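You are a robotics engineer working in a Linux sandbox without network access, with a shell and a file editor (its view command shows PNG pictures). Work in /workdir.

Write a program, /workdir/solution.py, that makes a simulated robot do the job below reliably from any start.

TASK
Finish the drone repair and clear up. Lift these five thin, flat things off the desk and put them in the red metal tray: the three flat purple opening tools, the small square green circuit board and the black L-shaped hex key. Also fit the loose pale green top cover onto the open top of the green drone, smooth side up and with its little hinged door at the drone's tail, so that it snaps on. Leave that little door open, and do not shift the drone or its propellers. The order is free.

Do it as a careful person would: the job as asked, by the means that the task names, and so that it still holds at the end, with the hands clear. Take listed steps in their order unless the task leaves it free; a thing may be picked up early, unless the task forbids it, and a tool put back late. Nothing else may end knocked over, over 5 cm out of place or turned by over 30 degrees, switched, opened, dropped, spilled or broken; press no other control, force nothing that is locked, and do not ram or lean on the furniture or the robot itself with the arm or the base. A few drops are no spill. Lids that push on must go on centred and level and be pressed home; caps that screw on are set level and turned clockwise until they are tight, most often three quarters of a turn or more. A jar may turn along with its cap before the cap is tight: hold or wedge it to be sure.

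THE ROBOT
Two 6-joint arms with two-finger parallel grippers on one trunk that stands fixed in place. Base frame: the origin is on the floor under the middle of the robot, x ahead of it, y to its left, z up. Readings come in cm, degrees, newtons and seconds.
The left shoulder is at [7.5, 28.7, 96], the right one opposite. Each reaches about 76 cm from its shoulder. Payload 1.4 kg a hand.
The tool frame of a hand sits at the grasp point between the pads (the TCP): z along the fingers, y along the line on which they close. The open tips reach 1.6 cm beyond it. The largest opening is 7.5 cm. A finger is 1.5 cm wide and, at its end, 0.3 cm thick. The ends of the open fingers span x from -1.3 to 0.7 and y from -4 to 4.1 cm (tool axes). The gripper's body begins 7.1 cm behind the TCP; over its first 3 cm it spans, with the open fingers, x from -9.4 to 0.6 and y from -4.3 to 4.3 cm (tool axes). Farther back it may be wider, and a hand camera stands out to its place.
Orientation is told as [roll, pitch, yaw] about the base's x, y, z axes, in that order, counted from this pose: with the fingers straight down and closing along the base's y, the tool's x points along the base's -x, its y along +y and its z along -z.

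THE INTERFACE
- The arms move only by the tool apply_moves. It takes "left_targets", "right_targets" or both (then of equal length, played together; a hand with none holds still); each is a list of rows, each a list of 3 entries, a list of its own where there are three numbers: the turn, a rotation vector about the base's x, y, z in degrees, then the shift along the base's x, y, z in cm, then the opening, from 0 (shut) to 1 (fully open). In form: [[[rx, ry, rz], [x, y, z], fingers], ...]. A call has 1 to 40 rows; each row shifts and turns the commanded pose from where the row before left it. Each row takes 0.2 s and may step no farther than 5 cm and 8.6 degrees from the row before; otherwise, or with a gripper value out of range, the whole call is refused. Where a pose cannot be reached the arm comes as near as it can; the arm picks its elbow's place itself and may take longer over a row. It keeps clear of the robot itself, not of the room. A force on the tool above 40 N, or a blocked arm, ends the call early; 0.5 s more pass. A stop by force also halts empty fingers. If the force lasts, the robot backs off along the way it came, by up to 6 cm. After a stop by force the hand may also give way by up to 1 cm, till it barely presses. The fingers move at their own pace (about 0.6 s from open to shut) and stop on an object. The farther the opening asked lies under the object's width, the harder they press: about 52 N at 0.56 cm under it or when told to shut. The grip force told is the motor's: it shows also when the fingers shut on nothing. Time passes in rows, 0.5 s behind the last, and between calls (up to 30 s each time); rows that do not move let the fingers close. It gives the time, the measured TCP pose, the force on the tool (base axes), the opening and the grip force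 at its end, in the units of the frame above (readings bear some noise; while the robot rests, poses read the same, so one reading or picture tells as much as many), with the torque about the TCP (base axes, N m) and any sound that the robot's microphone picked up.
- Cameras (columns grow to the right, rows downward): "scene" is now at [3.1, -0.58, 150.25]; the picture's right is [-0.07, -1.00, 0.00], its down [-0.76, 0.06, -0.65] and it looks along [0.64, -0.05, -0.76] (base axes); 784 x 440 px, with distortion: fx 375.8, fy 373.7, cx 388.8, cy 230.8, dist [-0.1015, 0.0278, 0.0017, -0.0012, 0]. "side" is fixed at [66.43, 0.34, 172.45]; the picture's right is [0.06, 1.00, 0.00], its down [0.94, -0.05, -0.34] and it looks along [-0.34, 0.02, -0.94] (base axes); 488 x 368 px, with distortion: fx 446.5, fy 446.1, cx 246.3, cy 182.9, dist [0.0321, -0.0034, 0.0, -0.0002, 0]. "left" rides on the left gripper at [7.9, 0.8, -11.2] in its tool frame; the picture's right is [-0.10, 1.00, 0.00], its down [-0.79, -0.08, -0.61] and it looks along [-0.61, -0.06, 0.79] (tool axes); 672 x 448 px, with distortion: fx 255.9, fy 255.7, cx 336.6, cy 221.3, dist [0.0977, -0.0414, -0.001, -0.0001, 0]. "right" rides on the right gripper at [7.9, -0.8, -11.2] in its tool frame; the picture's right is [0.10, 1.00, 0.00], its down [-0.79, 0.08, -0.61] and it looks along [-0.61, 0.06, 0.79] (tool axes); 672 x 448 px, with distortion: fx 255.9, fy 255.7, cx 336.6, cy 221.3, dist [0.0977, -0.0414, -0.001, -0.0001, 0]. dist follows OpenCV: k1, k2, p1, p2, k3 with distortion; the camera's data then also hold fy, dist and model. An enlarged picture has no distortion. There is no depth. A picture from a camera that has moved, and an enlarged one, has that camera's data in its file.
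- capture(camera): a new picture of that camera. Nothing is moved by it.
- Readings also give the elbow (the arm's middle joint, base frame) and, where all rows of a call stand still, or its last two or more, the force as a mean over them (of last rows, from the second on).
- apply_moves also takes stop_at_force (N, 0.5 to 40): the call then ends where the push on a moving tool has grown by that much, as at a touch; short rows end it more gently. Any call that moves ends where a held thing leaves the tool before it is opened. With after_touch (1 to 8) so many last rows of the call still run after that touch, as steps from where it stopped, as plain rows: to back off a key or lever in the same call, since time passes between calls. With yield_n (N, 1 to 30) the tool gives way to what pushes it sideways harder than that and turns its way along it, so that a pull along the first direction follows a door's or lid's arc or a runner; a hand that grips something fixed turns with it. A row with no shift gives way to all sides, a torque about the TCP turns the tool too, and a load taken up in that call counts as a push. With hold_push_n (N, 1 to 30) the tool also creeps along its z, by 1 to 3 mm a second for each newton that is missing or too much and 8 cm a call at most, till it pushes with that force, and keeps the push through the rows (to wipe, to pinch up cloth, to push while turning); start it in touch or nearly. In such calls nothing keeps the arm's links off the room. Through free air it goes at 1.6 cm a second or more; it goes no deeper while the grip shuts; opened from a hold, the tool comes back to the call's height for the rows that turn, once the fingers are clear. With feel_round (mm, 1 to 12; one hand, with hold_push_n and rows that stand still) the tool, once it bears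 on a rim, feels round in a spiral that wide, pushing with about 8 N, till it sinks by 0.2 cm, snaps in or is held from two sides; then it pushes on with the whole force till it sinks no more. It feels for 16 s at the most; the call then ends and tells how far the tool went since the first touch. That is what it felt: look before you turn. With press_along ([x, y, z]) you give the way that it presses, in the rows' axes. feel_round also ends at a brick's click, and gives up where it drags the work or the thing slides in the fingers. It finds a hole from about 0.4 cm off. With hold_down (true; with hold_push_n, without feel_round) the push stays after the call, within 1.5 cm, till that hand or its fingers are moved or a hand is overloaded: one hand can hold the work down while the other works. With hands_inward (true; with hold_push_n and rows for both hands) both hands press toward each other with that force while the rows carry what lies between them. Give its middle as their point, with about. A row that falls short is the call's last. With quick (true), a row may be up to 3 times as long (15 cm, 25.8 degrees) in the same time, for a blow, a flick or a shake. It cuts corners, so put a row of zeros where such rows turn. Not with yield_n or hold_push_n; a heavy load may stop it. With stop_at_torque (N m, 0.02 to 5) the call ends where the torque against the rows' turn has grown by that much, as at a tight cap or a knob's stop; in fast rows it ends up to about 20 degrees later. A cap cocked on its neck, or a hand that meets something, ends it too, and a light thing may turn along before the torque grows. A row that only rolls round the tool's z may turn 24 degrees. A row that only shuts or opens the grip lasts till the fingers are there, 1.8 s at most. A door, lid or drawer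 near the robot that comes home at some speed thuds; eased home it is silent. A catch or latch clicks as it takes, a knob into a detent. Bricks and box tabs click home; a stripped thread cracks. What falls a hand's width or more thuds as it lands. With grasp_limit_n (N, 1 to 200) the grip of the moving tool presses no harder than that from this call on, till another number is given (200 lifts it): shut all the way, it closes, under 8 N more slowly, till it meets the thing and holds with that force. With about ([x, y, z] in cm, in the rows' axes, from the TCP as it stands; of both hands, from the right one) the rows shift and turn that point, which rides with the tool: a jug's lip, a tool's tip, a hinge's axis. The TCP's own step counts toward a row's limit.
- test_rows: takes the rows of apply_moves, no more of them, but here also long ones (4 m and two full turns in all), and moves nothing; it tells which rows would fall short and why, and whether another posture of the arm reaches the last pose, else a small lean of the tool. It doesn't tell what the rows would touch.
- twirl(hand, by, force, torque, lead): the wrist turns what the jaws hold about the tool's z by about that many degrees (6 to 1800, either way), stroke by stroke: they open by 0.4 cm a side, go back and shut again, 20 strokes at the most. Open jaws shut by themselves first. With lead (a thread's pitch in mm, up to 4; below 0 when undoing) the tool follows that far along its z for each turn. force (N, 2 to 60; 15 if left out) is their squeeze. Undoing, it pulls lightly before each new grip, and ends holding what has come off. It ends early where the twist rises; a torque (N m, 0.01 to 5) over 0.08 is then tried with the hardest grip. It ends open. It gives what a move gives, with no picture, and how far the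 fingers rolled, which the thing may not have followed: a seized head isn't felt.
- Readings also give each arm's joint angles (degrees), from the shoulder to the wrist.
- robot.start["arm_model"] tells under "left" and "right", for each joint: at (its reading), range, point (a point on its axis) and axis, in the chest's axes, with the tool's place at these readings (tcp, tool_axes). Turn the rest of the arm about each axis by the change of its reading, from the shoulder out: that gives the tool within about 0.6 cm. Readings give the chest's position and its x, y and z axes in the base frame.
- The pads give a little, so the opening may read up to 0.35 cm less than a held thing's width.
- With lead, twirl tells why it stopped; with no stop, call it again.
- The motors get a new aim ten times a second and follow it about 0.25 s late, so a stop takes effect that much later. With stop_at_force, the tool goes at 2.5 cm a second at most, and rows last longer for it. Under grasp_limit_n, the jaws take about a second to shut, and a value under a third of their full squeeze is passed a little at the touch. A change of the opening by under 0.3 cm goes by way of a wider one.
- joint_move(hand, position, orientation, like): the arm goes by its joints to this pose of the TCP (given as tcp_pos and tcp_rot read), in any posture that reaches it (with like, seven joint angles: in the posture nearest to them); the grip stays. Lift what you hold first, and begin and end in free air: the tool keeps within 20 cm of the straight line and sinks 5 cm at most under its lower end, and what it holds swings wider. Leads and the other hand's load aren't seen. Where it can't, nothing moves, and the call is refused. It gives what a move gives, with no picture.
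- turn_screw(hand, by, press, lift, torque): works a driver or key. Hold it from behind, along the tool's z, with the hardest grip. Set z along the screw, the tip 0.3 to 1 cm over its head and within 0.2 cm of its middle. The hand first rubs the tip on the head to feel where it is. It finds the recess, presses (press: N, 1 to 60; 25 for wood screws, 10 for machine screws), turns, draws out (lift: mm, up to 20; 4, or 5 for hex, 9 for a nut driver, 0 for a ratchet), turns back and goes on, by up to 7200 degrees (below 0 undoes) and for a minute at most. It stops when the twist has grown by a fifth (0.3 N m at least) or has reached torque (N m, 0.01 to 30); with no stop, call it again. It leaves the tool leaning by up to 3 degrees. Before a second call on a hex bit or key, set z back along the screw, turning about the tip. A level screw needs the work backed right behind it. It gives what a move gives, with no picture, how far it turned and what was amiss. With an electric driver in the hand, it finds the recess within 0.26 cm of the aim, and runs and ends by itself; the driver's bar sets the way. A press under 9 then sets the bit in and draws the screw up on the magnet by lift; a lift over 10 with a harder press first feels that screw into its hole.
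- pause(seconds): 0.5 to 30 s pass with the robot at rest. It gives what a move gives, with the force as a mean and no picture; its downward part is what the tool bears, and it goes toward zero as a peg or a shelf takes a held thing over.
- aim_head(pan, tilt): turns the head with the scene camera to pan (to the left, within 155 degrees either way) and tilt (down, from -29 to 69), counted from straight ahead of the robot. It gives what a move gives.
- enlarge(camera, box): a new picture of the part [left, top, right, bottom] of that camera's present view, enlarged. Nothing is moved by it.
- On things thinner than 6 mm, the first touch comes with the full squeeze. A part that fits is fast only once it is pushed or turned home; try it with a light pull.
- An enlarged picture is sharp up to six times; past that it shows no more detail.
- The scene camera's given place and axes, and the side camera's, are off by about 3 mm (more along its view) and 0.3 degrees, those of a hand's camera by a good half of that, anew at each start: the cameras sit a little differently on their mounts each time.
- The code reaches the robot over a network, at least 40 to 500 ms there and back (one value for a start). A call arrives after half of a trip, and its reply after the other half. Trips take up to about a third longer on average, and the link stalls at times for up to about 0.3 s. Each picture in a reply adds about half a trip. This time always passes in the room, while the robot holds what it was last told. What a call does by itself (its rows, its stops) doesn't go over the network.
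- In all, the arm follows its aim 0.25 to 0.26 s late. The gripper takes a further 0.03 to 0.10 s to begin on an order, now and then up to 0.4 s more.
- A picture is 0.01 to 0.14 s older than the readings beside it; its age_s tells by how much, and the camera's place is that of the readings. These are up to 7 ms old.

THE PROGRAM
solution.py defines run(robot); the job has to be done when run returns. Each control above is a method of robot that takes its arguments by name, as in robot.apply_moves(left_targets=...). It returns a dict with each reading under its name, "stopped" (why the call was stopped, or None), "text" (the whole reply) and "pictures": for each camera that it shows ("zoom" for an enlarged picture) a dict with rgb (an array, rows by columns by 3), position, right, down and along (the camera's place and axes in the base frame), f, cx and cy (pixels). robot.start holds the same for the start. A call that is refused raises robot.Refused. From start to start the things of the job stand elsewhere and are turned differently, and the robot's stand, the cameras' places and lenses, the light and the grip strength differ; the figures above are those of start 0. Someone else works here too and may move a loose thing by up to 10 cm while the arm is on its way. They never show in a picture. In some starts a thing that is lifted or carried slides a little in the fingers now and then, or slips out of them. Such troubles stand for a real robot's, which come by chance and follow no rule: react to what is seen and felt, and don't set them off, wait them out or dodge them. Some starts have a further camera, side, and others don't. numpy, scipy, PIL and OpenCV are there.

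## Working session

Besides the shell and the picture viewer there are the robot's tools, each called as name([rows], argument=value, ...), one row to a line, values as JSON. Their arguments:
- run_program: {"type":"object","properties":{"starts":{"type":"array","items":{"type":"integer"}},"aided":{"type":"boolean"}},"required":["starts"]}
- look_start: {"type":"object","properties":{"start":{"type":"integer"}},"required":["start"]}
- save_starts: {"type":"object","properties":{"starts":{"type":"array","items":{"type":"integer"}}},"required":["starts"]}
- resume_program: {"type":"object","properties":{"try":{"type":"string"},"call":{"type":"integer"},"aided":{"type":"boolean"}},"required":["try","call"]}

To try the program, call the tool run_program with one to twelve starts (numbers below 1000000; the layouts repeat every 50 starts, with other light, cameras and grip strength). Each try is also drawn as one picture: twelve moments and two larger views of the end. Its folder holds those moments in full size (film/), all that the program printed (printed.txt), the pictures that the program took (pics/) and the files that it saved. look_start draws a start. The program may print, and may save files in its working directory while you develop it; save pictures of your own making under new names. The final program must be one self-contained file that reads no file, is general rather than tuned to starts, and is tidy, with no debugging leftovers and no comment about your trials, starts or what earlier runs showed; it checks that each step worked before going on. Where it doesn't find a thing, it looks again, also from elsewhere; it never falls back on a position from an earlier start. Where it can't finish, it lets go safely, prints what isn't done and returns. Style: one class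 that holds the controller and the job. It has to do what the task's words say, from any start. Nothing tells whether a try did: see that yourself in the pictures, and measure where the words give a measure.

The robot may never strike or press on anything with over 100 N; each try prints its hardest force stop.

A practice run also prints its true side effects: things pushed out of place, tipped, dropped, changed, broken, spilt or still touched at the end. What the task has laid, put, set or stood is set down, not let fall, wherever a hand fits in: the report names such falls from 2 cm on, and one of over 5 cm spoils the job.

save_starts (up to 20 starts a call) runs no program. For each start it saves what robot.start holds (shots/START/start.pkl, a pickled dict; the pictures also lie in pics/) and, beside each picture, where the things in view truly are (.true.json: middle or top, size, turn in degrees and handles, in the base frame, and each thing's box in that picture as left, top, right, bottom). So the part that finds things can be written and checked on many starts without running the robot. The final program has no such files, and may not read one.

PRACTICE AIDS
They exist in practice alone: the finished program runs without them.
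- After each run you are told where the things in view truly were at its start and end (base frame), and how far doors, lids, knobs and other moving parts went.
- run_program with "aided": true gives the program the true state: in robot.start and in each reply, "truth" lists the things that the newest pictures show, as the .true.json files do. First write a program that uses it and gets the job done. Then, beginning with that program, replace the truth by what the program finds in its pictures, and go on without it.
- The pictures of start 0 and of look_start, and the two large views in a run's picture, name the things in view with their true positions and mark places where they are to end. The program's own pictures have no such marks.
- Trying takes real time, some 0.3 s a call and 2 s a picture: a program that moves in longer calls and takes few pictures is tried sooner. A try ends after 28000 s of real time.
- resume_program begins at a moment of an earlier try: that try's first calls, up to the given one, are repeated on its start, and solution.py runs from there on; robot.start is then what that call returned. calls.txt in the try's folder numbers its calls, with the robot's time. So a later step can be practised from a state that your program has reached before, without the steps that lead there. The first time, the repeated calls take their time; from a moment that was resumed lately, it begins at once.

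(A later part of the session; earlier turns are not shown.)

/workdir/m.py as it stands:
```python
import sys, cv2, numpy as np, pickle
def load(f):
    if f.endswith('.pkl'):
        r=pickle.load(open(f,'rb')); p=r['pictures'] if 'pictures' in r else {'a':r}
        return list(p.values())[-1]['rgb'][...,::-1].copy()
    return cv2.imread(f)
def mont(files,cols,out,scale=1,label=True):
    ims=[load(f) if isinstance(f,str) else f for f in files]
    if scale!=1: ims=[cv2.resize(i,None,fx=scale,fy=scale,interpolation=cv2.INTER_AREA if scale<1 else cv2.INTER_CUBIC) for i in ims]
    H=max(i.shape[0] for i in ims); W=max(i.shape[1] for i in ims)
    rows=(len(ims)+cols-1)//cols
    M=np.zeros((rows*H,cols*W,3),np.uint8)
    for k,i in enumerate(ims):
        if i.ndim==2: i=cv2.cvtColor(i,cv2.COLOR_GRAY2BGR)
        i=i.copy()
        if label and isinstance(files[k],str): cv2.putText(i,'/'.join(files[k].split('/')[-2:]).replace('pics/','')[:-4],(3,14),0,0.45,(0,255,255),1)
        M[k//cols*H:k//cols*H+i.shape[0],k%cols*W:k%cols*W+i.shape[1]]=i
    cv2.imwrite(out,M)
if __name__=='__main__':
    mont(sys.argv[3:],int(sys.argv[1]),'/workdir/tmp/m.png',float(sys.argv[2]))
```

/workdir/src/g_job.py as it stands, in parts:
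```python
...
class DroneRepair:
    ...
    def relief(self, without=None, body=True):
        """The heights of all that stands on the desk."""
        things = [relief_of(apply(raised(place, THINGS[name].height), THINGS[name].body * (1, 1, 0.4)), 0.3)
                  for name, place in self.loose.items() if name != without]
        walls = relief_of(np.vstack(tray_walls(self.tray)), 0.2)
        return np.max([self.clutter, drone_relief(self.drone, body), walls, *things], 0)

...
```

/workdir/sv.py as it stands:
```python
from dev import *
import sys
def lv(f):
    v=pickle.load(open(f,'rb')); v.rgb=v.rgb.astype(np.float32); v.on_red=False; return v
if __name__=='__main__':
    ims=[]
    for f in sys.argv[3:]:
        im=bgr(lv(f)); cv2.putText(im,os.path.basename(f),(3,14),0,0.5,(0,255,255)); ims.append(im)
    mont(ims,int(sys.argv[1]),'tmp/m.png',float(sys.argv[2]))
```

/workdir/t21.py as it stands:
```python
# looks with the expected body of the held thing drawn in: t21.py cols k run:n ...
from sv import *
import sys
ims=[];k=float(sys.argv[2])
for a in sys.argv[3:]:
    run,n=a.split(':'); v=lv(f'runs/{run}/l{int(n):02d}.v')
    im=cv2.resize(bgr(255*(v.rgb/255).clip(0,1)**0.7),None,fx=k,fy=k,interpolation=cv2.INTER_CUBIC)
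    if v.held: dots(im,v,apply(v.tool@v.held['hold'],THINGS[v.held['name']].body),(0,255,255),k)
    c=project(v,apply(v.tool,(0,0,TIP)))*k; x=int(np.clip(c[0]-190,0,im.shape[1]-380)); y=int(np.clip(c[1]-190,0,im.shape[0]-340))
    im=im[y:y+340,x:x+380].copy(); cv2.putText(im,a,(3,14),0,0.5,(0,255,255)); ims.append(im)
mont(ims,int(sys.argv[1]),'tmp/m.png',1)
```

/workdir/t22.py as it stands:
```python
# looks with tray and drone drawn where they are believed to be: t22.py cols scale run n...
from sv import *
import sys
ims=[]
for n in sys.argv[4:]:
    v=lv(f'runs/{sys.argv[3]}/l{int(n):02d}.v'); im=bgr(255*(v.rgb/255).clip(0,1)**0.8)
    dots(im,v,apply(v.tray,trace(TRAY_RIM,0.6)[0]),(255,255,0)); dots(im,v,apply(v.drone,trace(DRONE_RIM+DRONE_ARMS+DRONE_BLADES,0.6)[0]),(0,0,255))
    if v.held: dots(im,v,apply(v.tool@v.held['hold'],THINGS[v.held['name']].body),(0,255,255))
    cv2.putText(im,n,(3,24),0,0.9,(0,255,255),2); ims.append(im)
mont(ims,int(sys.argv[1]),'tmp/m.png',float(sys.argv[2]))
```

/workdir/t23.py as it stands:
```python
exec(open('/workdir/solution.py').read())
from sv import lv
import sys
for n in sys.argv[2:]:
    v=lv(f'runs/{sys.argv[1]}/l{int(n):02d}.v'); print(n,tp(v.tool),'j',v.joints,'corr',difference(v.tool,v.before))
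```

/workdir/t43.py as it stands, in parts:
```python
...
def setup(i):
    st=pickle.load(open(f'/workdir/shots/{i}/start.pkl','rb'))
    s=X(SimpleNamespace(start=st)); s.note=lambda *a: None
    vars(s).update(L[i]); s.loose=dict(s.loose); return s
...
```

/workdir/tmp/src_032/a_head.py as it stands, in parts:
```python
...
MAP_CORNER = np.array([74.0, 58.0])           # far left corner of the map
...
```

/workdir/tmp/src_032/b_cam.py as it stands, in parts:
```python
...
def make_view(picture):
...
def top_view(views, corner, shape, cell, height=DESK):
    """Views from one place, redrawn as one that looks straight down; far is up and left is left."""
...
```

View /workdir/tmp/m.png

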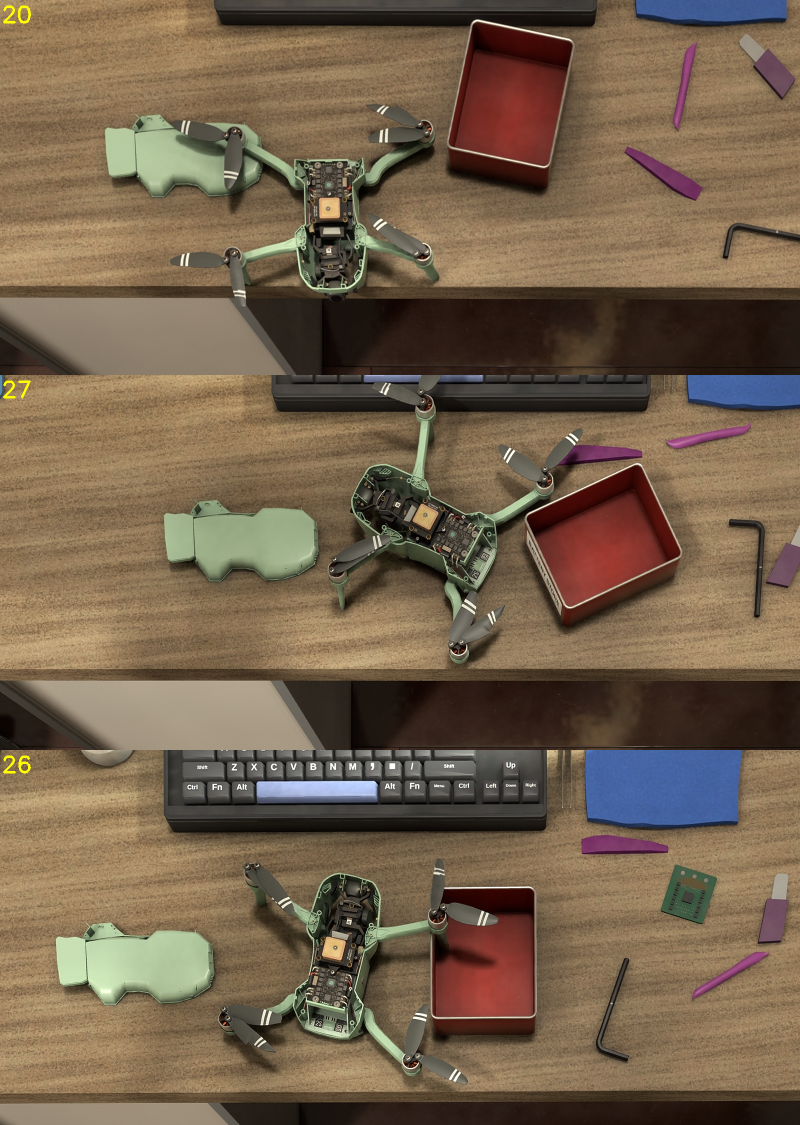

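```bash
cd /workdir && (python3 t43.py flat $(seq 0 19) > tmp/a.txt & python3 t43.py flat $(seq 20 39) > tmp/b.txt; wait) ; cat tmp/a.txt tmp/b.txt | sed 's/ s-\?0 / /g; s/ 0\.  \]/]/' | cut -c1-125
```

```text
5    case opener right SLIDE 56.78 -16.36 75.55 h13 t20 by [-6.89 -5.79 ]
5 case opener right 49.64 -22.99 75.06 h103 t10 op4.0 cost 1.3/5.3 -> 46.91 -2.46 76.46 h75 t10 cpu 17
6    case opener right SLIDE 61.71 -6.63 75.69 h-3 t40 by [-8.46 -3.08 ]
6 case opener right 52.92 -9.40 75.22 h87 t30 op4.0 cost 2.4/7.1 -> 56.25 4.77 77.20 h60 t40 cpu 13
10    wedge right SLIDE 40.89 -5.94 75.40 h-64 t-0 by [-0.69 -3.94 ]
10 wedge right 39.59 -9.84 75.00 h-4 t-0 op3.5 cost 1.2/6.5 -> 44.46 0.62 77.14 h30 t10 cpu 20
12 pry tool right 57.24 -14.59 75.12 h131 t-15 op4.8 cost 7.9/10.6 -> 47.02 3.87 75.82 h-75 t-15 cpu 5
12    wedge right SLIDE 45.77 -6.12 75.40 h-64 t-0 by [-0.69 -3.94 ]
12 wedge right 45.40 -10.08 75.15 h-4 t20 op3.5 cost 1.6/7.9 -> 47.71 5.13 77.97 h90 t30 cpu 14
21 case opener right 47.94 -7.34 75.22 h-12 t30 s3 op3.2 cost 4.2/8.0 -> 58.79 -3.41 76.98 h-15 t40 cpu 10
26    wedge right SLIDE 59.77 -9.45 75.62 h-3 t30 by [-8.46 -3.08 ]
26 wedge right 50.91 -12.73 75.06 h-93 t10 op3.5 cost 1.1/8.4 -> 43.58 0.37 77.20 h-15 t20 cpu 16
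27 XXXX there is no way to get at the wedge
27    pry tool right SLIDE 62.98 -20.12 75.62 h12 t30 by [-8.46 -3.08 ]
27 pry tool right 54.17 -23.38 75.00 h102 t-0 op2.5 cost 1.0/3.9 -> 51.80 -8.29 76.00 h-90 t-0 cpu 20
28    wedge right SLIDE 48.49 -11.26 75.40 h-96 t-0 by [-0.69 -3.94 ]
28 wedge right 48.02 -15.22 75.06 h-6 t10 op3.5 cost 1.1/7.8 -> 50.20 -5.63 77.60 h-45 t20 cpu 16
29    board right SLIDE 57.22 -35.27 75.45 h-10 t20 by [-6.  0.  0.]
29 board right 51.05 -35.24 75.06 h-10 t10 op6.2 cost 1.1/7.6 -> 51.49 -4.30 77.42 h30 t20 cpu 16
30 board right 43.10 -28.51 75.22 h16 t30 op6.6 cost 2.6/9.5 -> 56.01 3.24 77.56 h15 t40 cpu 10
32 hex key right 36.11 -12.82 75.15 h73 t20 s-9 op1.6 cost 2.9/8.9 -> 50.64 4.31 77.14 h90 t40 cpu 2
32 wedge right 52.96 -7.06 75.15 h-45 t20 s3 op3.5 cost 2.4/9.7 -> 50.08 3.70 75.85 h15 t30 cpu 4
32 case opener right 49.97 -28.84 75.15 h-30 t20 op4.0 cost 1.6/11.9 -> 51.27 3.30 76.81 h45 t30 cpu 8
32    board right SLIDE 37.20 -30.30 75.30 h-91 t-0 by [ 1.92 -1.61 ]
32    board right SLIDE 39.12 -31.91 75.30 h-1 t-0 by [ 0.43 -2.46 ]
32    board right SLIDE 39.55 -34.37 75.30 h89 t-0 by [-0.43 -2.46 ]
32 board right SLIDE 39.11 -37.16 75.36 h-91 t10 by [0.43 2.46] cpu 99
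37 wedge right 40.60 -11.13 75.00 h-4 t-0 s3 op2.8 cost 3.8/9.7 -> 36.39 -2.72 77.33 h120 t20 cpu 6
37 case opener right 50.02 -16.41 75.00 h-34 t-0 op4.0 cost 1.0/10.4 -> 37.47 -4.88 76.50 h-60 t-0 cpu 11
37 board right 37.43 -35.42 75.00 h16 t-0 op6.2 cost 1.0/9.0 -> 37.76 -4.72 77.20 h30 t10 cpu 13
38    wedge right SLIDE 52.25 -2.65 75.62 h81 t30 by [-1.56 -8.86 ]
38 wedge right 50.59 -12.16 75.06 h81 t10 op3.5 cost 1.3/6.0 -> 43.51 1.44 76.46 h75 t10 cpu 19
39 XXXX there is no way to get at the wedge
```

```bash
cd /workdir && grep -v "hold\|spot\|down" runs/033_start26/log.txt | cut -c1-150 | head -70; ls runs/033_start26 | head -80 | tr '\n' ' '
```

```text
   9 L00 stock tray 0.70 [46.67 2.01 75.02 | -0.0 -0.5 0.4]
   9 L00 stock drone 0.97 [47.04 15.88 75.01 | -0.1 -0.2 -13.3]
   9 L00 stock case opener 0.99 [52.97 -26.98 75.00 | 0.0 0.0 169.4]
   9 L00 stock board 0.98 [54.38 -18.29 75.00 | 0.0 0.0 162.1]
   9 L00 stock pry tool 0.96 [46.46 -22.30 75.00 | 0.0 0.0 120.7]
   9 L00 stock wedge 0.96 [59.23 -11.93 75.00 | 0.0 0.0 -93.4]
   9 L00 stock cover 0.89 [47.11 35.28 75.00 | -0.0 -0.0 -87.4]
   9 L00 stock hex key 0.78 [43.41 -10.57 75.00 | 0.0 0.0 161.5]
   9 L00 plan hex key right 43.98 -10.76 75.06 h-18 t10 s-0 op2.3 cost 1.3/3.5 -> 44.89 0.66 75.26 h150 t10 s0
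  64 L03 touch hex key [43.75 -10.77 76.59 | 179.9 10.1 160.7]
  66 L03 shut hex key 0.47 [43.82 -10.75 76.63 | 179.8 10.2 160.6]
  80 L06 tray 0.74 [-0.01 0.08 0.04 | 0.2 0.1 -0.1]
  80 L06 berth 2.67 [45.50 0.69 77.53 | 180.0 0.0 -30.0]
  88 L07 tray 0.87 [0.02 -0.04 0.03 | 0.1 -0.0 -0.2]
 101 L08 in tray hex key 0.95 [-0.32 1.39 -0.94 | -0.1 10.0 -1.2]
 101 L08 plan pry tool right 46.51 -22.39 75.00 h121 t-0 s0 op2.5 cost 1.0/4.1 -> 45.18 0.54 75.20 h150 t-0 s0
 129 L10 touch pry tool [46.94 -22.55 76.59 | -179.5 -0.1 -58.1]
 131 L10 shut pry tool 0.82 [46.68 -22.70 76.60 | 179.7 -0.2 -58.2]
 141 L13 tray 0.81 [-0.02 0.03 -0.00 | 0.0 0.1 0.3]
 141 L13 berth 3.11 [45.50 0.12 76.80 | 180.0 0.0 -30.0]
 148 L14 tray 0.86 [0.01 -0.05 0.03 | 0.1 0.0 -0.2]
 160 L15 in tray pry tool 0.96 [0.02 -0.02 0.12 | -0.0 0.1 5.3]
 160 L15 plan case opener right 52.60 -26.91 75.06 h-11 t10 s-0 op4.0 cost 1.1/4.4 -> 44.27 1.93 75.93 h75 t20 s0
 188 L17 touch case opener [52.36 -26.90 76.60 | 179.8 9.8 169.1]
 190 L17 shut case opener 2.07 [52.51 -26.84 76.61 | 179.8 10.2 169.3]
 201 L20 tray 0.84 [-0.04 -0.03 0.01 | -0.1 0.0 0.3]
 201 L20 berth 3.13 [44.28 1.02 77.43 | -180.0 20.0 -97.0]
 208 L21 tray 0.93 [-0.02 -0.01 0.00 | -0.1 0.0 -0.1]
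 219 L22 in tray case opener 0.94 [-0.12 0.08 -0.69 | -0.8 -10.3 -0.6]
 219 L22 plan board right 54.71 -18.40 75.15 h-18 t20 s0 op6.2 cost 1.6/5.7 -> 44.53 2.47 76.25 h0 t20 s0
 247 L24 touch board [54.37 -18.17 76.66 | 179.9 20.1 162.0]
 249 L24 shut board 4.31 [55.26 -18.00 76.67 | 178.9 22.0 161.7]
 258 L27 tray 0.81 [-0.05 0.14 0.02 | -0.0 0.0 0.2]
 258 L27 berth 4.06 [44.69 1.83 77.75 | -180.0 20.0 -180.0]
 264 L28 tray 0.74 [-0.03 -0.02 0.01 | -0.0 0.1 0.0]
 278 L29 in tray board 1.10 [-0.30 -0.08 -0.96 | 0.4 -0.2 -3.2]
 278 L29 plan wedge right SLIDE 59.72 -9.45 75.69 h-3 t40 s0 by [-8.46 -3.08  0.  ]
 310 L31 drag [-8.46 -3.08  0.  ] [-8.38 -3.3  -0.  ] 60.04 -9.24 75.76 h-4 t41 s1 -> 51.72 -12.54 75.55 h-5 t44 s2 lag [ 0.24  0.8   1.78  3.1  -1.11
 313 L32 plan wedge right 52.81 -11.41 75.12 h-94 t-15 s0 op3.5 cost 1.3/7.6 -> 42.89 4.99 76.52 h-75 t-15 s0
 339 L34 touch wedge [53.16 -11.55 76.71 | 180.0 -15.0 86.3]
 341 L34 shut wedge 1.59 [53.62 -11.38 76.71 | 178.7 -15.8 86.8]
 351 L37 tray 0.73 [0.05 0.06 0.01 | -0.0 -0.0 -0.5]
 351 L37 berth 10.16 [43.07 4.67 78.06 | 180.0 -15.0 105.0]
 360 L38 tray 0.79 [-0.01 0.01 -0.00 | -0.0 0.0 -0.1]
 374 L39 in tray wedge 0.94 [0.36 0.10 -0.76 | 0.3 0.1 -3.4]
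 390 L41 drone 0.97 [47.09 15.82 75.06 | -1.0 -0.3 -14.0]
 390 L41 plan cover left 47.44 36.75 75.23 h-87 t30 s0 op7.2 cost 2.4/4.6 -> 46.60 16.40 78.54 h-13 t33 s-3
 416 L43 touch cover [47.72 37.69 76.53 | 179.4 29.7 92.4]
 418 L43 shut cover 5.25 [47.63 37.68 76.52 | 179.8 29.9 92.7]
 430 L46 arms 0.64
 438 L47 arms 0.73
 454 L48 seated 0.79 False [-0.05 -0.21 -0.02 | 0.5 2.2 -0.0]
 480 L48 EVENT snap None 48.28 15.63 79.70 h-19 t3 s-0
 483 L49 seated 0.83 True [-0.04 -0.20 0.04 | -0.3 -0.3 0.1]
 483 L50 seated 0.83 True [-0.04 -0.20 0.04 | -0.2 -0.4 0.1]
calls.txt chart00.v film film.png l01.v l02.v l03.v l04.v l05.v l06.v l07.v l08.v l09.v l10.v l11.v l12.v l13.v l14.v l15.v l16.v l17.v l18.v l19.v l20.v l21.v l22.v l23.v l24.v l25.v l26.v l27.v l28.v l29.v l30.v l31.v l32.v l33.v l34.v l35.v l36.v l37.v l38.v l39.v l40.v l41.v l42.v l43.v l44.v l45.v l46.v l47.v l48.v l49.v l50.v log.txt pics printed.txt solution.py 
```

```bash
cd /workdir && python3 t22.py 4 0.5 033_start26 1 6 8 13 15 20 22 27 29 30 32 33 37 38 39 41
```

```text
(no output)
```

View /workdir/tmp/m.png

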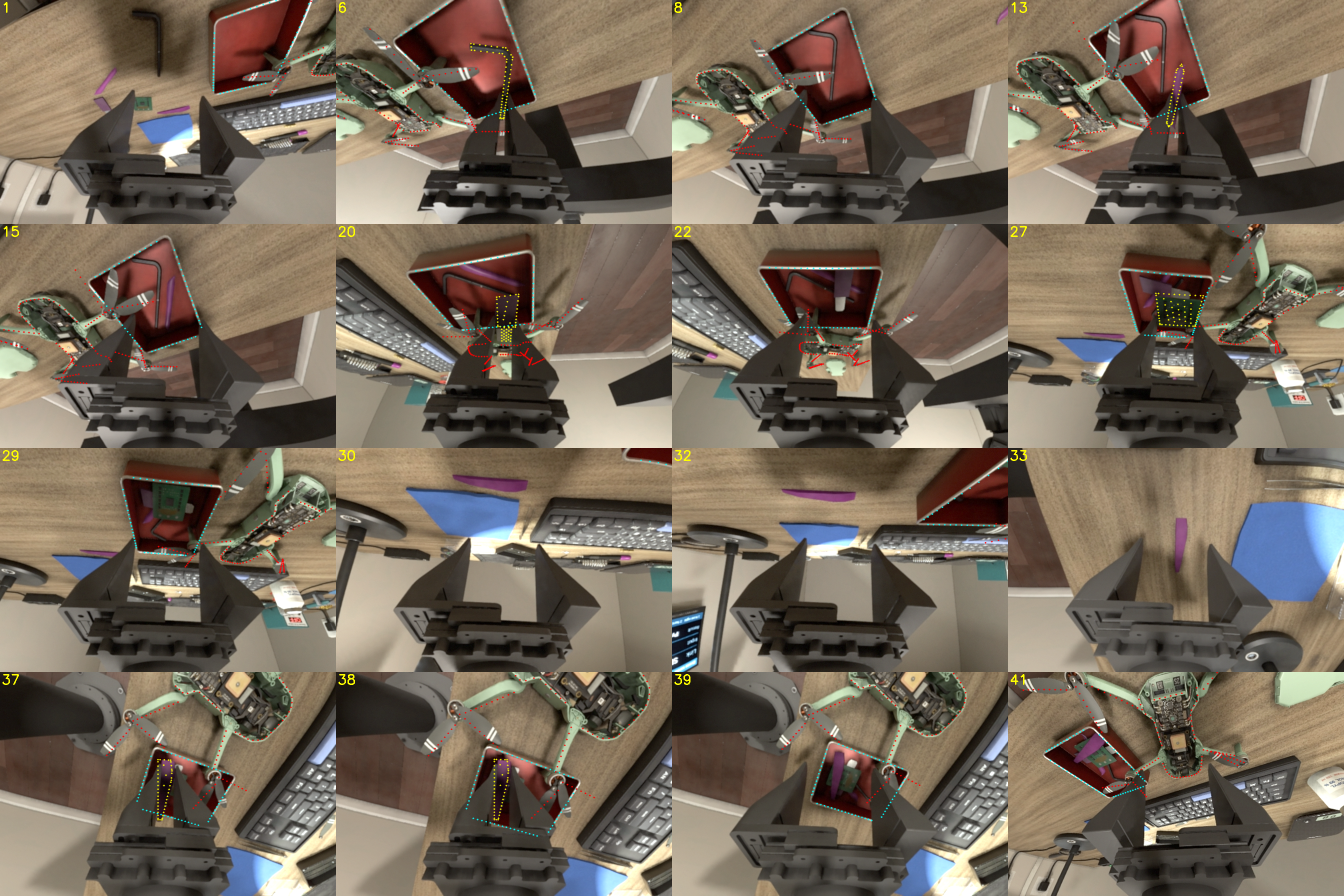

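```bash
cd /workdir && sed -n 38,66p runs/033_start26/calls.txt | cut -c1-170; python3 t23.py 033_start26 6 7 8 9 10 11 12 13 14; ls runs/033_start26/film; python3 t22.py 3 0.66 033_start26 8 9 10 11 12 13
```

```text
38 93.1 s apply_moves
39 94.5 s apply_moves
40 96.0 s apply_moves
41 97.5 s apply_moves
42 99.7 s apply_moves
43 101.2 s apply_moves
44 101.5 s capture
45 109.0 s apply_moves
46 109.4 s capture
47 113.9 s apply_moves
48 115.3 s apply_moves
49 117.6 s apply_moves
50 119.1 s apply_moves
51 120.5 s apply_moves
52 120.9 s capture
53 123.6 s apply_moves
54 125.1 s apply_moves
55 126.5 s apply_moves
56 128.8 s apply_moves
57 130.8 s apply_moves
58 131.2 s capture
59 134.2 s apply_moves
60 134.5 s capture
61 137.3 s apply_moves
62 140.6 s apply_moves
63 141.0 s capture
64 144.4 s apply_moves
65 146.4 s apply_moves
66 147.9 s apply_moves
6 43.72 0.30 79.41 h150 t10 s1 j [  38.68   67.37   38.02   84.57   80.43 -113.96] corr [-1.17 -0.44 -0.41  0.01  0.34 -0.18]
7 45.81 1.01 78.20 h150 t0 s-0 j [  41.23   67.36   41.89   76.06   89.79 -111.07] corr [ 0.14  0.12  0.07  0.15  0.37 -0.01]
8 45.63 0.84 81.21 h150 t-0 s-1 j [  41.1    64.95   39.74   80.3    90.13 -111.46] corr [-0.21  0.1  -0.01 -0.11 -0.07  0.2 ]
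9 47.11 -22.97 81.23 h120 t-0 s1 j [  15.67   42.45   82.21   62.23   90.99 -106.42] corr [ 1.31 -0.11  0.54 -0.47 -0.39  0.04]
10 47.10 -22.48 77.11 h121 t-0 s-1 j [  16.06   44.8    88.28   52.14   90.39 -107.57] corr [ 0.15  0.03 -0.09 -0.02 -0.11 -0.05]
11 46.69 -22.75 74.93 h122 t-0 s0 j [  16.     47.09   89.83   49.08   90.59 -108.03] corr [ 0.02 -0.03 -0.06 -0.17 -0.13  0.03]
12 47.19 -22.68 80.06 h122 t-1 s-1 j [  15.86   41.54   86.72   56.6    90.53 -108.05] corr [-0.04 -0.01  0.2   0.05  0.12  0.  ]
13 44.01 0.78 81.13 h150 t1 s0 j [  42.32   60.43   48.66   76.83   89.5  -110.12] corr [-1.1   0.21 -0.5   0.46  0.37 -0.29]
14 45.47 0.19 77.10 h150 t0 s-0 j [  40.85   64.6    49.94   71.12   90.13 -112.03] corr [-0.03 -0.02 -0.07  0.06  0.14  0.08]
00_0s.png
01_51s.png
02_70s.png
03_98s.png
04_124s.png
05_157s.png
06_185s.png
07_232s.png
08_277s.png
09_345s.png
10_411s.png
11_492s.png
```

View /workdir/tmp/m.png

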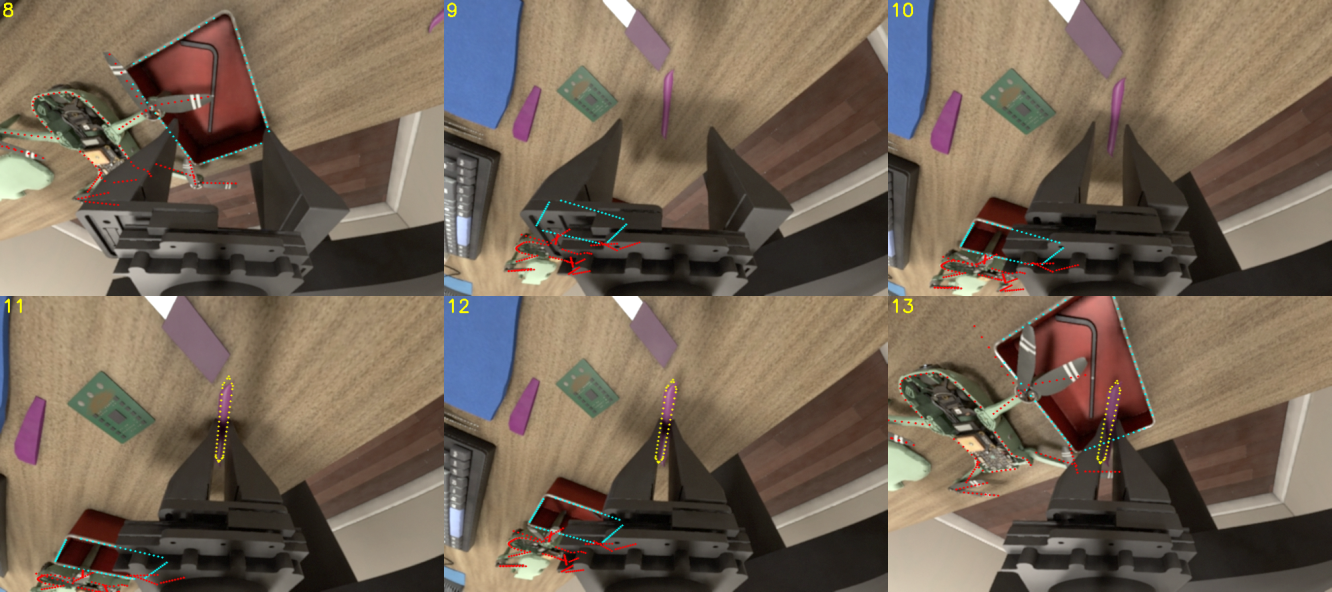

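```bash
cd /workdir && grep "pry tool\|SETBACK\|drag\|EVENT" runs/033_start28/log.txt | cut -c1-175 | head -60; cat x11.py | head -40
```

```text
  31 L01 stock pry tool 0.97 [57.99 -19.17 75.00 | 0.0 0.0 114.1]
  96 L08 plan pry tool right 58.09 -18.90 75.22 h69 t30 s0 op4.1 cost 5.0/6.7 -> 48.81 -2.45 75.92 h60 t30 s0
 105 L09 spot pry tool 0.97 [58.02 -19.22 75.00 | 0.0 0.0 114.2]
 115 L10 spot pry tool 1.02 [57.96 -19.26 75.00 | 0.0 0.0 113.8]
 122 L10 touch pry tool [57.73 -19.86 76.46 | 179.6 30.1 -111.6]
 125 L10 shut pry tool 0.00 [58.47 -19.43 76.87 | -179.0 32.2 -110.5]
 127 L10 SETBACK the fingers missed the pry tool
 156 L11 stock pry tool 0.97 [58.69 -18.93 75.00 | 0.0 0.0 84.6]
 302 L27 drag [-0.69 -3.94  0.  ] [-0.51 -3.97 -0.  ] 48.88 -10.37 75.33 h-97 t-16 s0 -> 48.39 -14.26 75.35 h-97 t-19 s1 lag [-0.77  0.72  1.71  0.63  3.59 -0.78]
 454 L44 EVENT snap None 45.27 14.87 80.06 h-21 t0 s0
 457 L46 plan pry tool right SLIDE 59.11 -18.97 75.55 h-5 t20 s0 by [-8.46 -3.08  0.  ]
 474 L47 spot pry tool 0.97 [58.70 -18.95 75.00 | 0.0 0.0 84.4]
 484 L48 spot pry tool 0.97 [58.67 -18.95 75.00 | 0.0 0.0 84.6]
 496 L48 drag [-8.46 -3.08  0.  ] [-8.23 -3.2  -0.  ] 59.43 -18.95 75.44 h-6 t21 s0 -> 51.33 -22.13 75.33 h-7 t26 s2 lag [ 0.05  0.74  1.95  4.62 -0.34 -0.2 ]
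 499 L49 spot pry tool 0.92 [58.54 -19.43 75.00 | 0.0 0.0 84.0]
 499 L49 plan pry tool right SLIDE 58.93 -19.47 75.62 h-6 t30 s0 by [-9.  0.  0.]
 507 L50 spot pry tool 0.97 [58.60 -18.97 75.00 | 0.0 0.0 85.2]
 518 L51 spot pry tool 0.95 [58.58 -18.95 75.00 | 0.0 0.0 85.1]
 530 L51 drag [-9.  0.  0.] [-8.88  0.11 -0.  ] 59.37 -18.88 75.48 h-5 t31 s0 -> 50.58 -18.77 75.37 h-5 t35 s1 lag [ 0.41  0.7   1.51  3.6  -1.05  0.39]
 534 L52 spot pry tool -0.00 [49.70 -18.83 75.00 | 0.0 0.0 85.1]
 534 L52 SETBACK the pry tool is no longer where it was
 564 L53 stock pry tool 0.97 [59.19 -18.82 75.00 | 0.0 0.0 84.8]
 564 L53 plan pry tool right SLIDE 59.58 -18.64 75.55 h25 t20 s0 by [-8.46 -3.08  0.  ]
 576 L54 spot pry tool 0.97 [59.22 -18.84 75.00 | 0.0 0.0 84.7]
 588 L55 spot pry tool 0.97 [59.20 -18.89 75.00 | 0.0 0.0 84.9]
 599 L55 drag [-8.46 -3.08  0.  ] [-8.09 -3.03  0.  ] 59.73 -18.66 75.47 h25 t20 s0 -> 51.78 -21.65 75.67 h26 t26 s-1 lag [-0.31  1.15  2.12  3.84  0.52 -0.07]
 602 L56 spot pry tool 0.97 [50.94 -21.46 75.00 | 0.0 0.0 84.2]
 602 L56 plan pry tool right 51.05 -20.40 75.06 h-96 t10 s0 op2.5 cost 1.3/6.5 -> 48.69 -4.28 76.86 h30 t10 s0
 612 L57 spot pry tool 0.95 [51.06 -21.39 75.00 | 0.0 0.0 83.8]
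 622 L58 spot pry tool 0.95 [51.05 -21.34 75.00 | 0.0 0.0 83.9]
 629 L58 touch pry tool [51.24 -19.96 76.61 | 179.7 9.9 83.8]
 631 L58 shut pry tool 0.75 [51.18 -19.92 76.59 | 179.9 9.9 83.9]
 631 L59 hold pry tool 0.75 [0.54 -0.23 -0.00 | 0.0 -0.0 5.8]
 634 L60 hold pry tool 0.77 [0.03 0.00 -0.00 | 0.0 -0.0 0.5]
 642 L61 hold pry tool -0.00 [0.00 0.00 0.00 | 0.0 0.0 0.0]
 651 L62 hold pry tool -0.00 [0.00 0.00 0.00 | 0.0 0.0 0.0]
 656 L62 EVENT None stopped in row 4 (right hand): the held thing left the tool; the commanded pose is now the measured one 49.09 -4.72 77.28 h22 t10 s-0
 656 L62 SETBACK the right arm stopped in row 4 (right hand): the held thing left the tool; the commanded pose is now the measured one
 684 L63 stock pry tool 0 None
 693 L64 search pry tool 0 None
 693 L64 in tray pry tool 0.82 [50.88 -4.26 76.00 | 0.0 0.0 39.1]


def run(robot):
    robot.start.setdefault('arm_model',pickle.load(open('/workdir/shots/12/start.pkl','rb'))['arm_model'])
    s=X(robot); s.take_stock(); name='pry tool'; hand='right'; home=s.loose[name]
    for off,tilt in ((-30,30),(-45,20),(-45,30),(-60,20),(-30,20)):
        place=s.loose[name]; h=heading_of(place,0)%180
        tool=tool_pose(place[:3,3]-euler('z',h+off)@(0.1,0,0),h+off,tilt)
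        print('try',off,tilt,pp(place),'reach',within_reach(s.arms[hand],tool[None]),solve(s.arms[hand],tool)[0][0][2])
        if not solve(s.arms[hand],tool)[1][0]: continue
        plan=SimpleNamespace(tool=tool,hold=inverse(tool)@place,hand=hand)
        s.opening[hand]=FULL_OPENING; s.travel(hand,raised(tool,HOVER)); s.spot(hand,name)
        s.grip(hand,4.5); s.lower(hand,s.aim(name,plan),2); s.spot(hand,name)
        goal=s.aim(name,plan); s.settle(hand,raised(goal,1)); s.line(hand,raised(goal,-PRESS),0.5,touch=True)
        s.grip(hand,0,grasp_limit_n=25); w=s.width(hand); s.look(hand)
        try:
            s.rise(hand,3); v=s.look(hand); print('  width',w,s.width(hand),'L',s.n)
            s.lower(hand,goal,0.2)
        except RuntimeError as e: print(e)
        s.grip(hand,2.5); s.rise(hand,HOVER); s.grip(hand,FULL_OPENING)
        P,q=find_thing(name,outside_tray(s.look(hand),s.tray),place[:3,3],10); print('  now',pp(P),q)
        # straighten it again with a square pinch and a turn
        s.loose[name]=P
        h2=heading_of(P,0)%180; tool=tool_pose(P[:3,3],h2,20)
        if q>0.6 and solve(s.arms[hand],tool)[1][0] and w>0.3:
            plan=SimpleNamespace(tool=tool,hold=inverse(tool)@P,hand=hand)
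            s.travel(hand,raised(tool,HOVER)); s.grip(hand,2.5); s.lower(hand,tool,2); s.spot(hand,name)
            goal=s.aim(name,plan); s.settle(hand,raised(goal,1)); s.line(hand,raised(goal,-PRESS),0.5,touch=True)
            s.grip(hand,0,grasp_limit_n=25); s.rise(hand,1.5)
            back=tool_pose(np.array([54.5,-16,75]),86,20); s.line(hand,raised(back,1.5)); s.lower(hand,back,0.2)
            s.grip(hand,2.5); s.rise(hand,HOVER); s.grip(hand,FULL_OPENING)
            s.loose[name],q=find_thing(name,outside_tray(s.look(hand),s.tray),back[:3,3],10)
```

```bash
cd /workdir && cat > t46.py <<'EOF'
from t43 import *
from m import mont
ims=[]
for i in sys.argv[1:]:
    st=pickle.load(open(f'/workdir/shots/{i}/start.pkl','rb'))
    v=make_view(st['pictures']['side' if 'side' in st['pictures'] else 'scene'])
    s=setup(int(i)); r=s.relief()
    t=top_view([v],MAP_CORNER,(500,1160),0.1); im=np.ascontiguousarray(t.rgb.clip(0,255).astype(np.uint8)[...,::-1])
    c=cv2.applyColorMap(np.uint8((r*45).clip(0,255)),cv2.COLORMAP_JET); im[r>0]=im[r>0]*.5+c[r>0]*.5
    im=im[40:460,200:980].copy(); cv2.putText(im,i,(3,34),0,1,(0,255,255),2); ims.append(im)
mont(ims,2,'tmp/m.png',0.8)
EOF
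python3 t46.py 32 39 38 29
```

```text
(no output)
```

View /workdir/tmp/m.png

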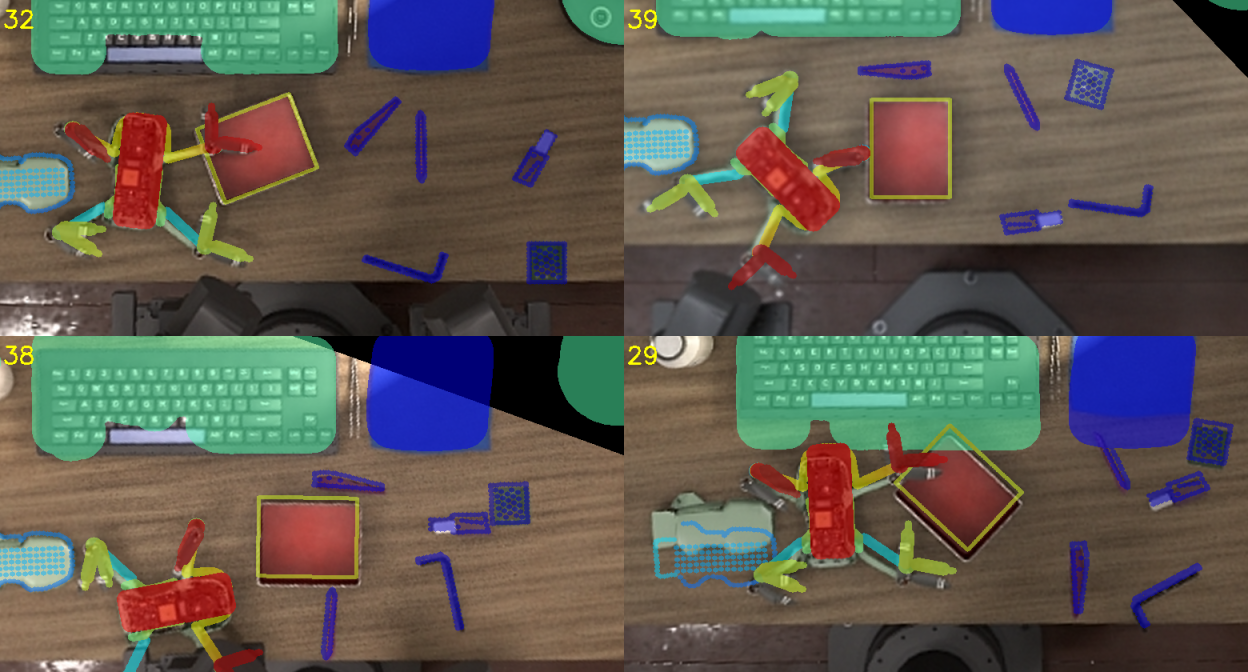

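```bash
cd /workdir && python3 t21.py 4 1.3 033_start28:59 033_start28:60 033_start28:61 033_start28:62; grep -h "hold" runs/0[23]*/log.txt | awk '{s=$(NF-7)} s<0.3' | grep -v cover | wc -l;  grep -h "hold" runs/0[23]*/log.txt | grep -v cover | wc -l; grep "hold" runs/02[2-5]*/log.txt runs/033*/log.txt | awk '{s=$(NF-7)} s<0.3' | grep -v cover | cut -c1-70 | head -40
```

```text
34
669
runs/022_start12/log.txt: 280 L17 hold board 0.19 [0.02 -0.07 -0.00 | 
runs/022_start13/log.txt: 311 L38 hold board 0.28 [0.06 0.06 0.00 | -0
runs/022_start4/log.txt:  75 L06 hold hex key 0.16 [-0.29 0.03 -0.00 |
runs/022_start4/log.txt:  82 L07 hold hex key 0.22 [-0.11 -0.03 0.00 |
runs/023_start12/log.txt: 213 L21 hold board 0.19 [0.40 0.04 -0.00 | 0
runs/023_start18/log.txt: 220 L27 hold board 0.03 [0.00 -0.11 -0.00 | 
runs/023_start18/log.txt: 226 L28 hold board 0.06 [-0.15 -0.04 -0.00 |
runs/023_start18/log.txt: 301 L37 hold pry tool 0.01 [-0.00 0.06 0.00 
runs/023_start18/log.txt: 308 L38 hold pry tool 0.01 [-0.19 -0.37 -0.0
runs/023_start19/log.txt: 286 L34 hold board -0.00 [0.00 0.00 0.00 | 0
runs/023_start19/log.txt: 295 L35 hold board -0.00 [0.00 0.00 0.00 | 0
runs/023_start21/log.txt:  61 L04 hold hex key 0.26 [-0.29 0.03 -0.00 
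runs/023_start21/log.txt: 363 L34 hold pry tool -0.00 [0.00 0.00 0.00 
runs/025_start12/log.txt: 543 L54 hold pry tool 0.04 [0.17 0.23 -0.03 
runs/025_start16/log.txt: 170 L20 hold pry tool 0.06 [-0.66 -0.22 -0.0
runs/025_start16/log.txt: 218 L27 hold case opener 0.22 [-0.27 0.69 0.
runs/025_start16/log.txt: 227 L28 hold case opener 0.12 [0.10 -0.07 -0
runs/025_start16/log.txt: 266 L34 hold board 0.11 [-0.33 0.02 -0.00 | 
runs/025_start16/log.txt: 272 L35 hold board 0.03 [-0.46 0.20 0.08 | 0
runs/025_start3/log.txt: 304 L37 hold board 0.04 [-0.09 0.11 -0.02 | 0
runs/025_start7/log.txt: 455 L48 hold pry tool -0.00 [0.00 0.00 0.00 |
runs/025_start7/log.txt: 462 L49 hold pry tool -0.04 [-0.05 -0.01 0.01
runs/033_start23/log.txt: 184 L20 hold pry tool 0.18 [-0.77 0.12 -0.01
runs/033_start25/log.txt: 177 L20 hold pry tool 0.29 [-0.40 0.40 0.00 
runs/033_start26/log.txt: 264 L28 hold board 0.11 [-0.06 0.17 -0.00 | 
runs/033_start28/log.txt: 642 L61 hold pry tool -0.00 [0.00 0.00 0.00 
runs/033_start28/log.txt: 651 L62 hold pry tool -0.00 [0.00 0.00 0.00 
```

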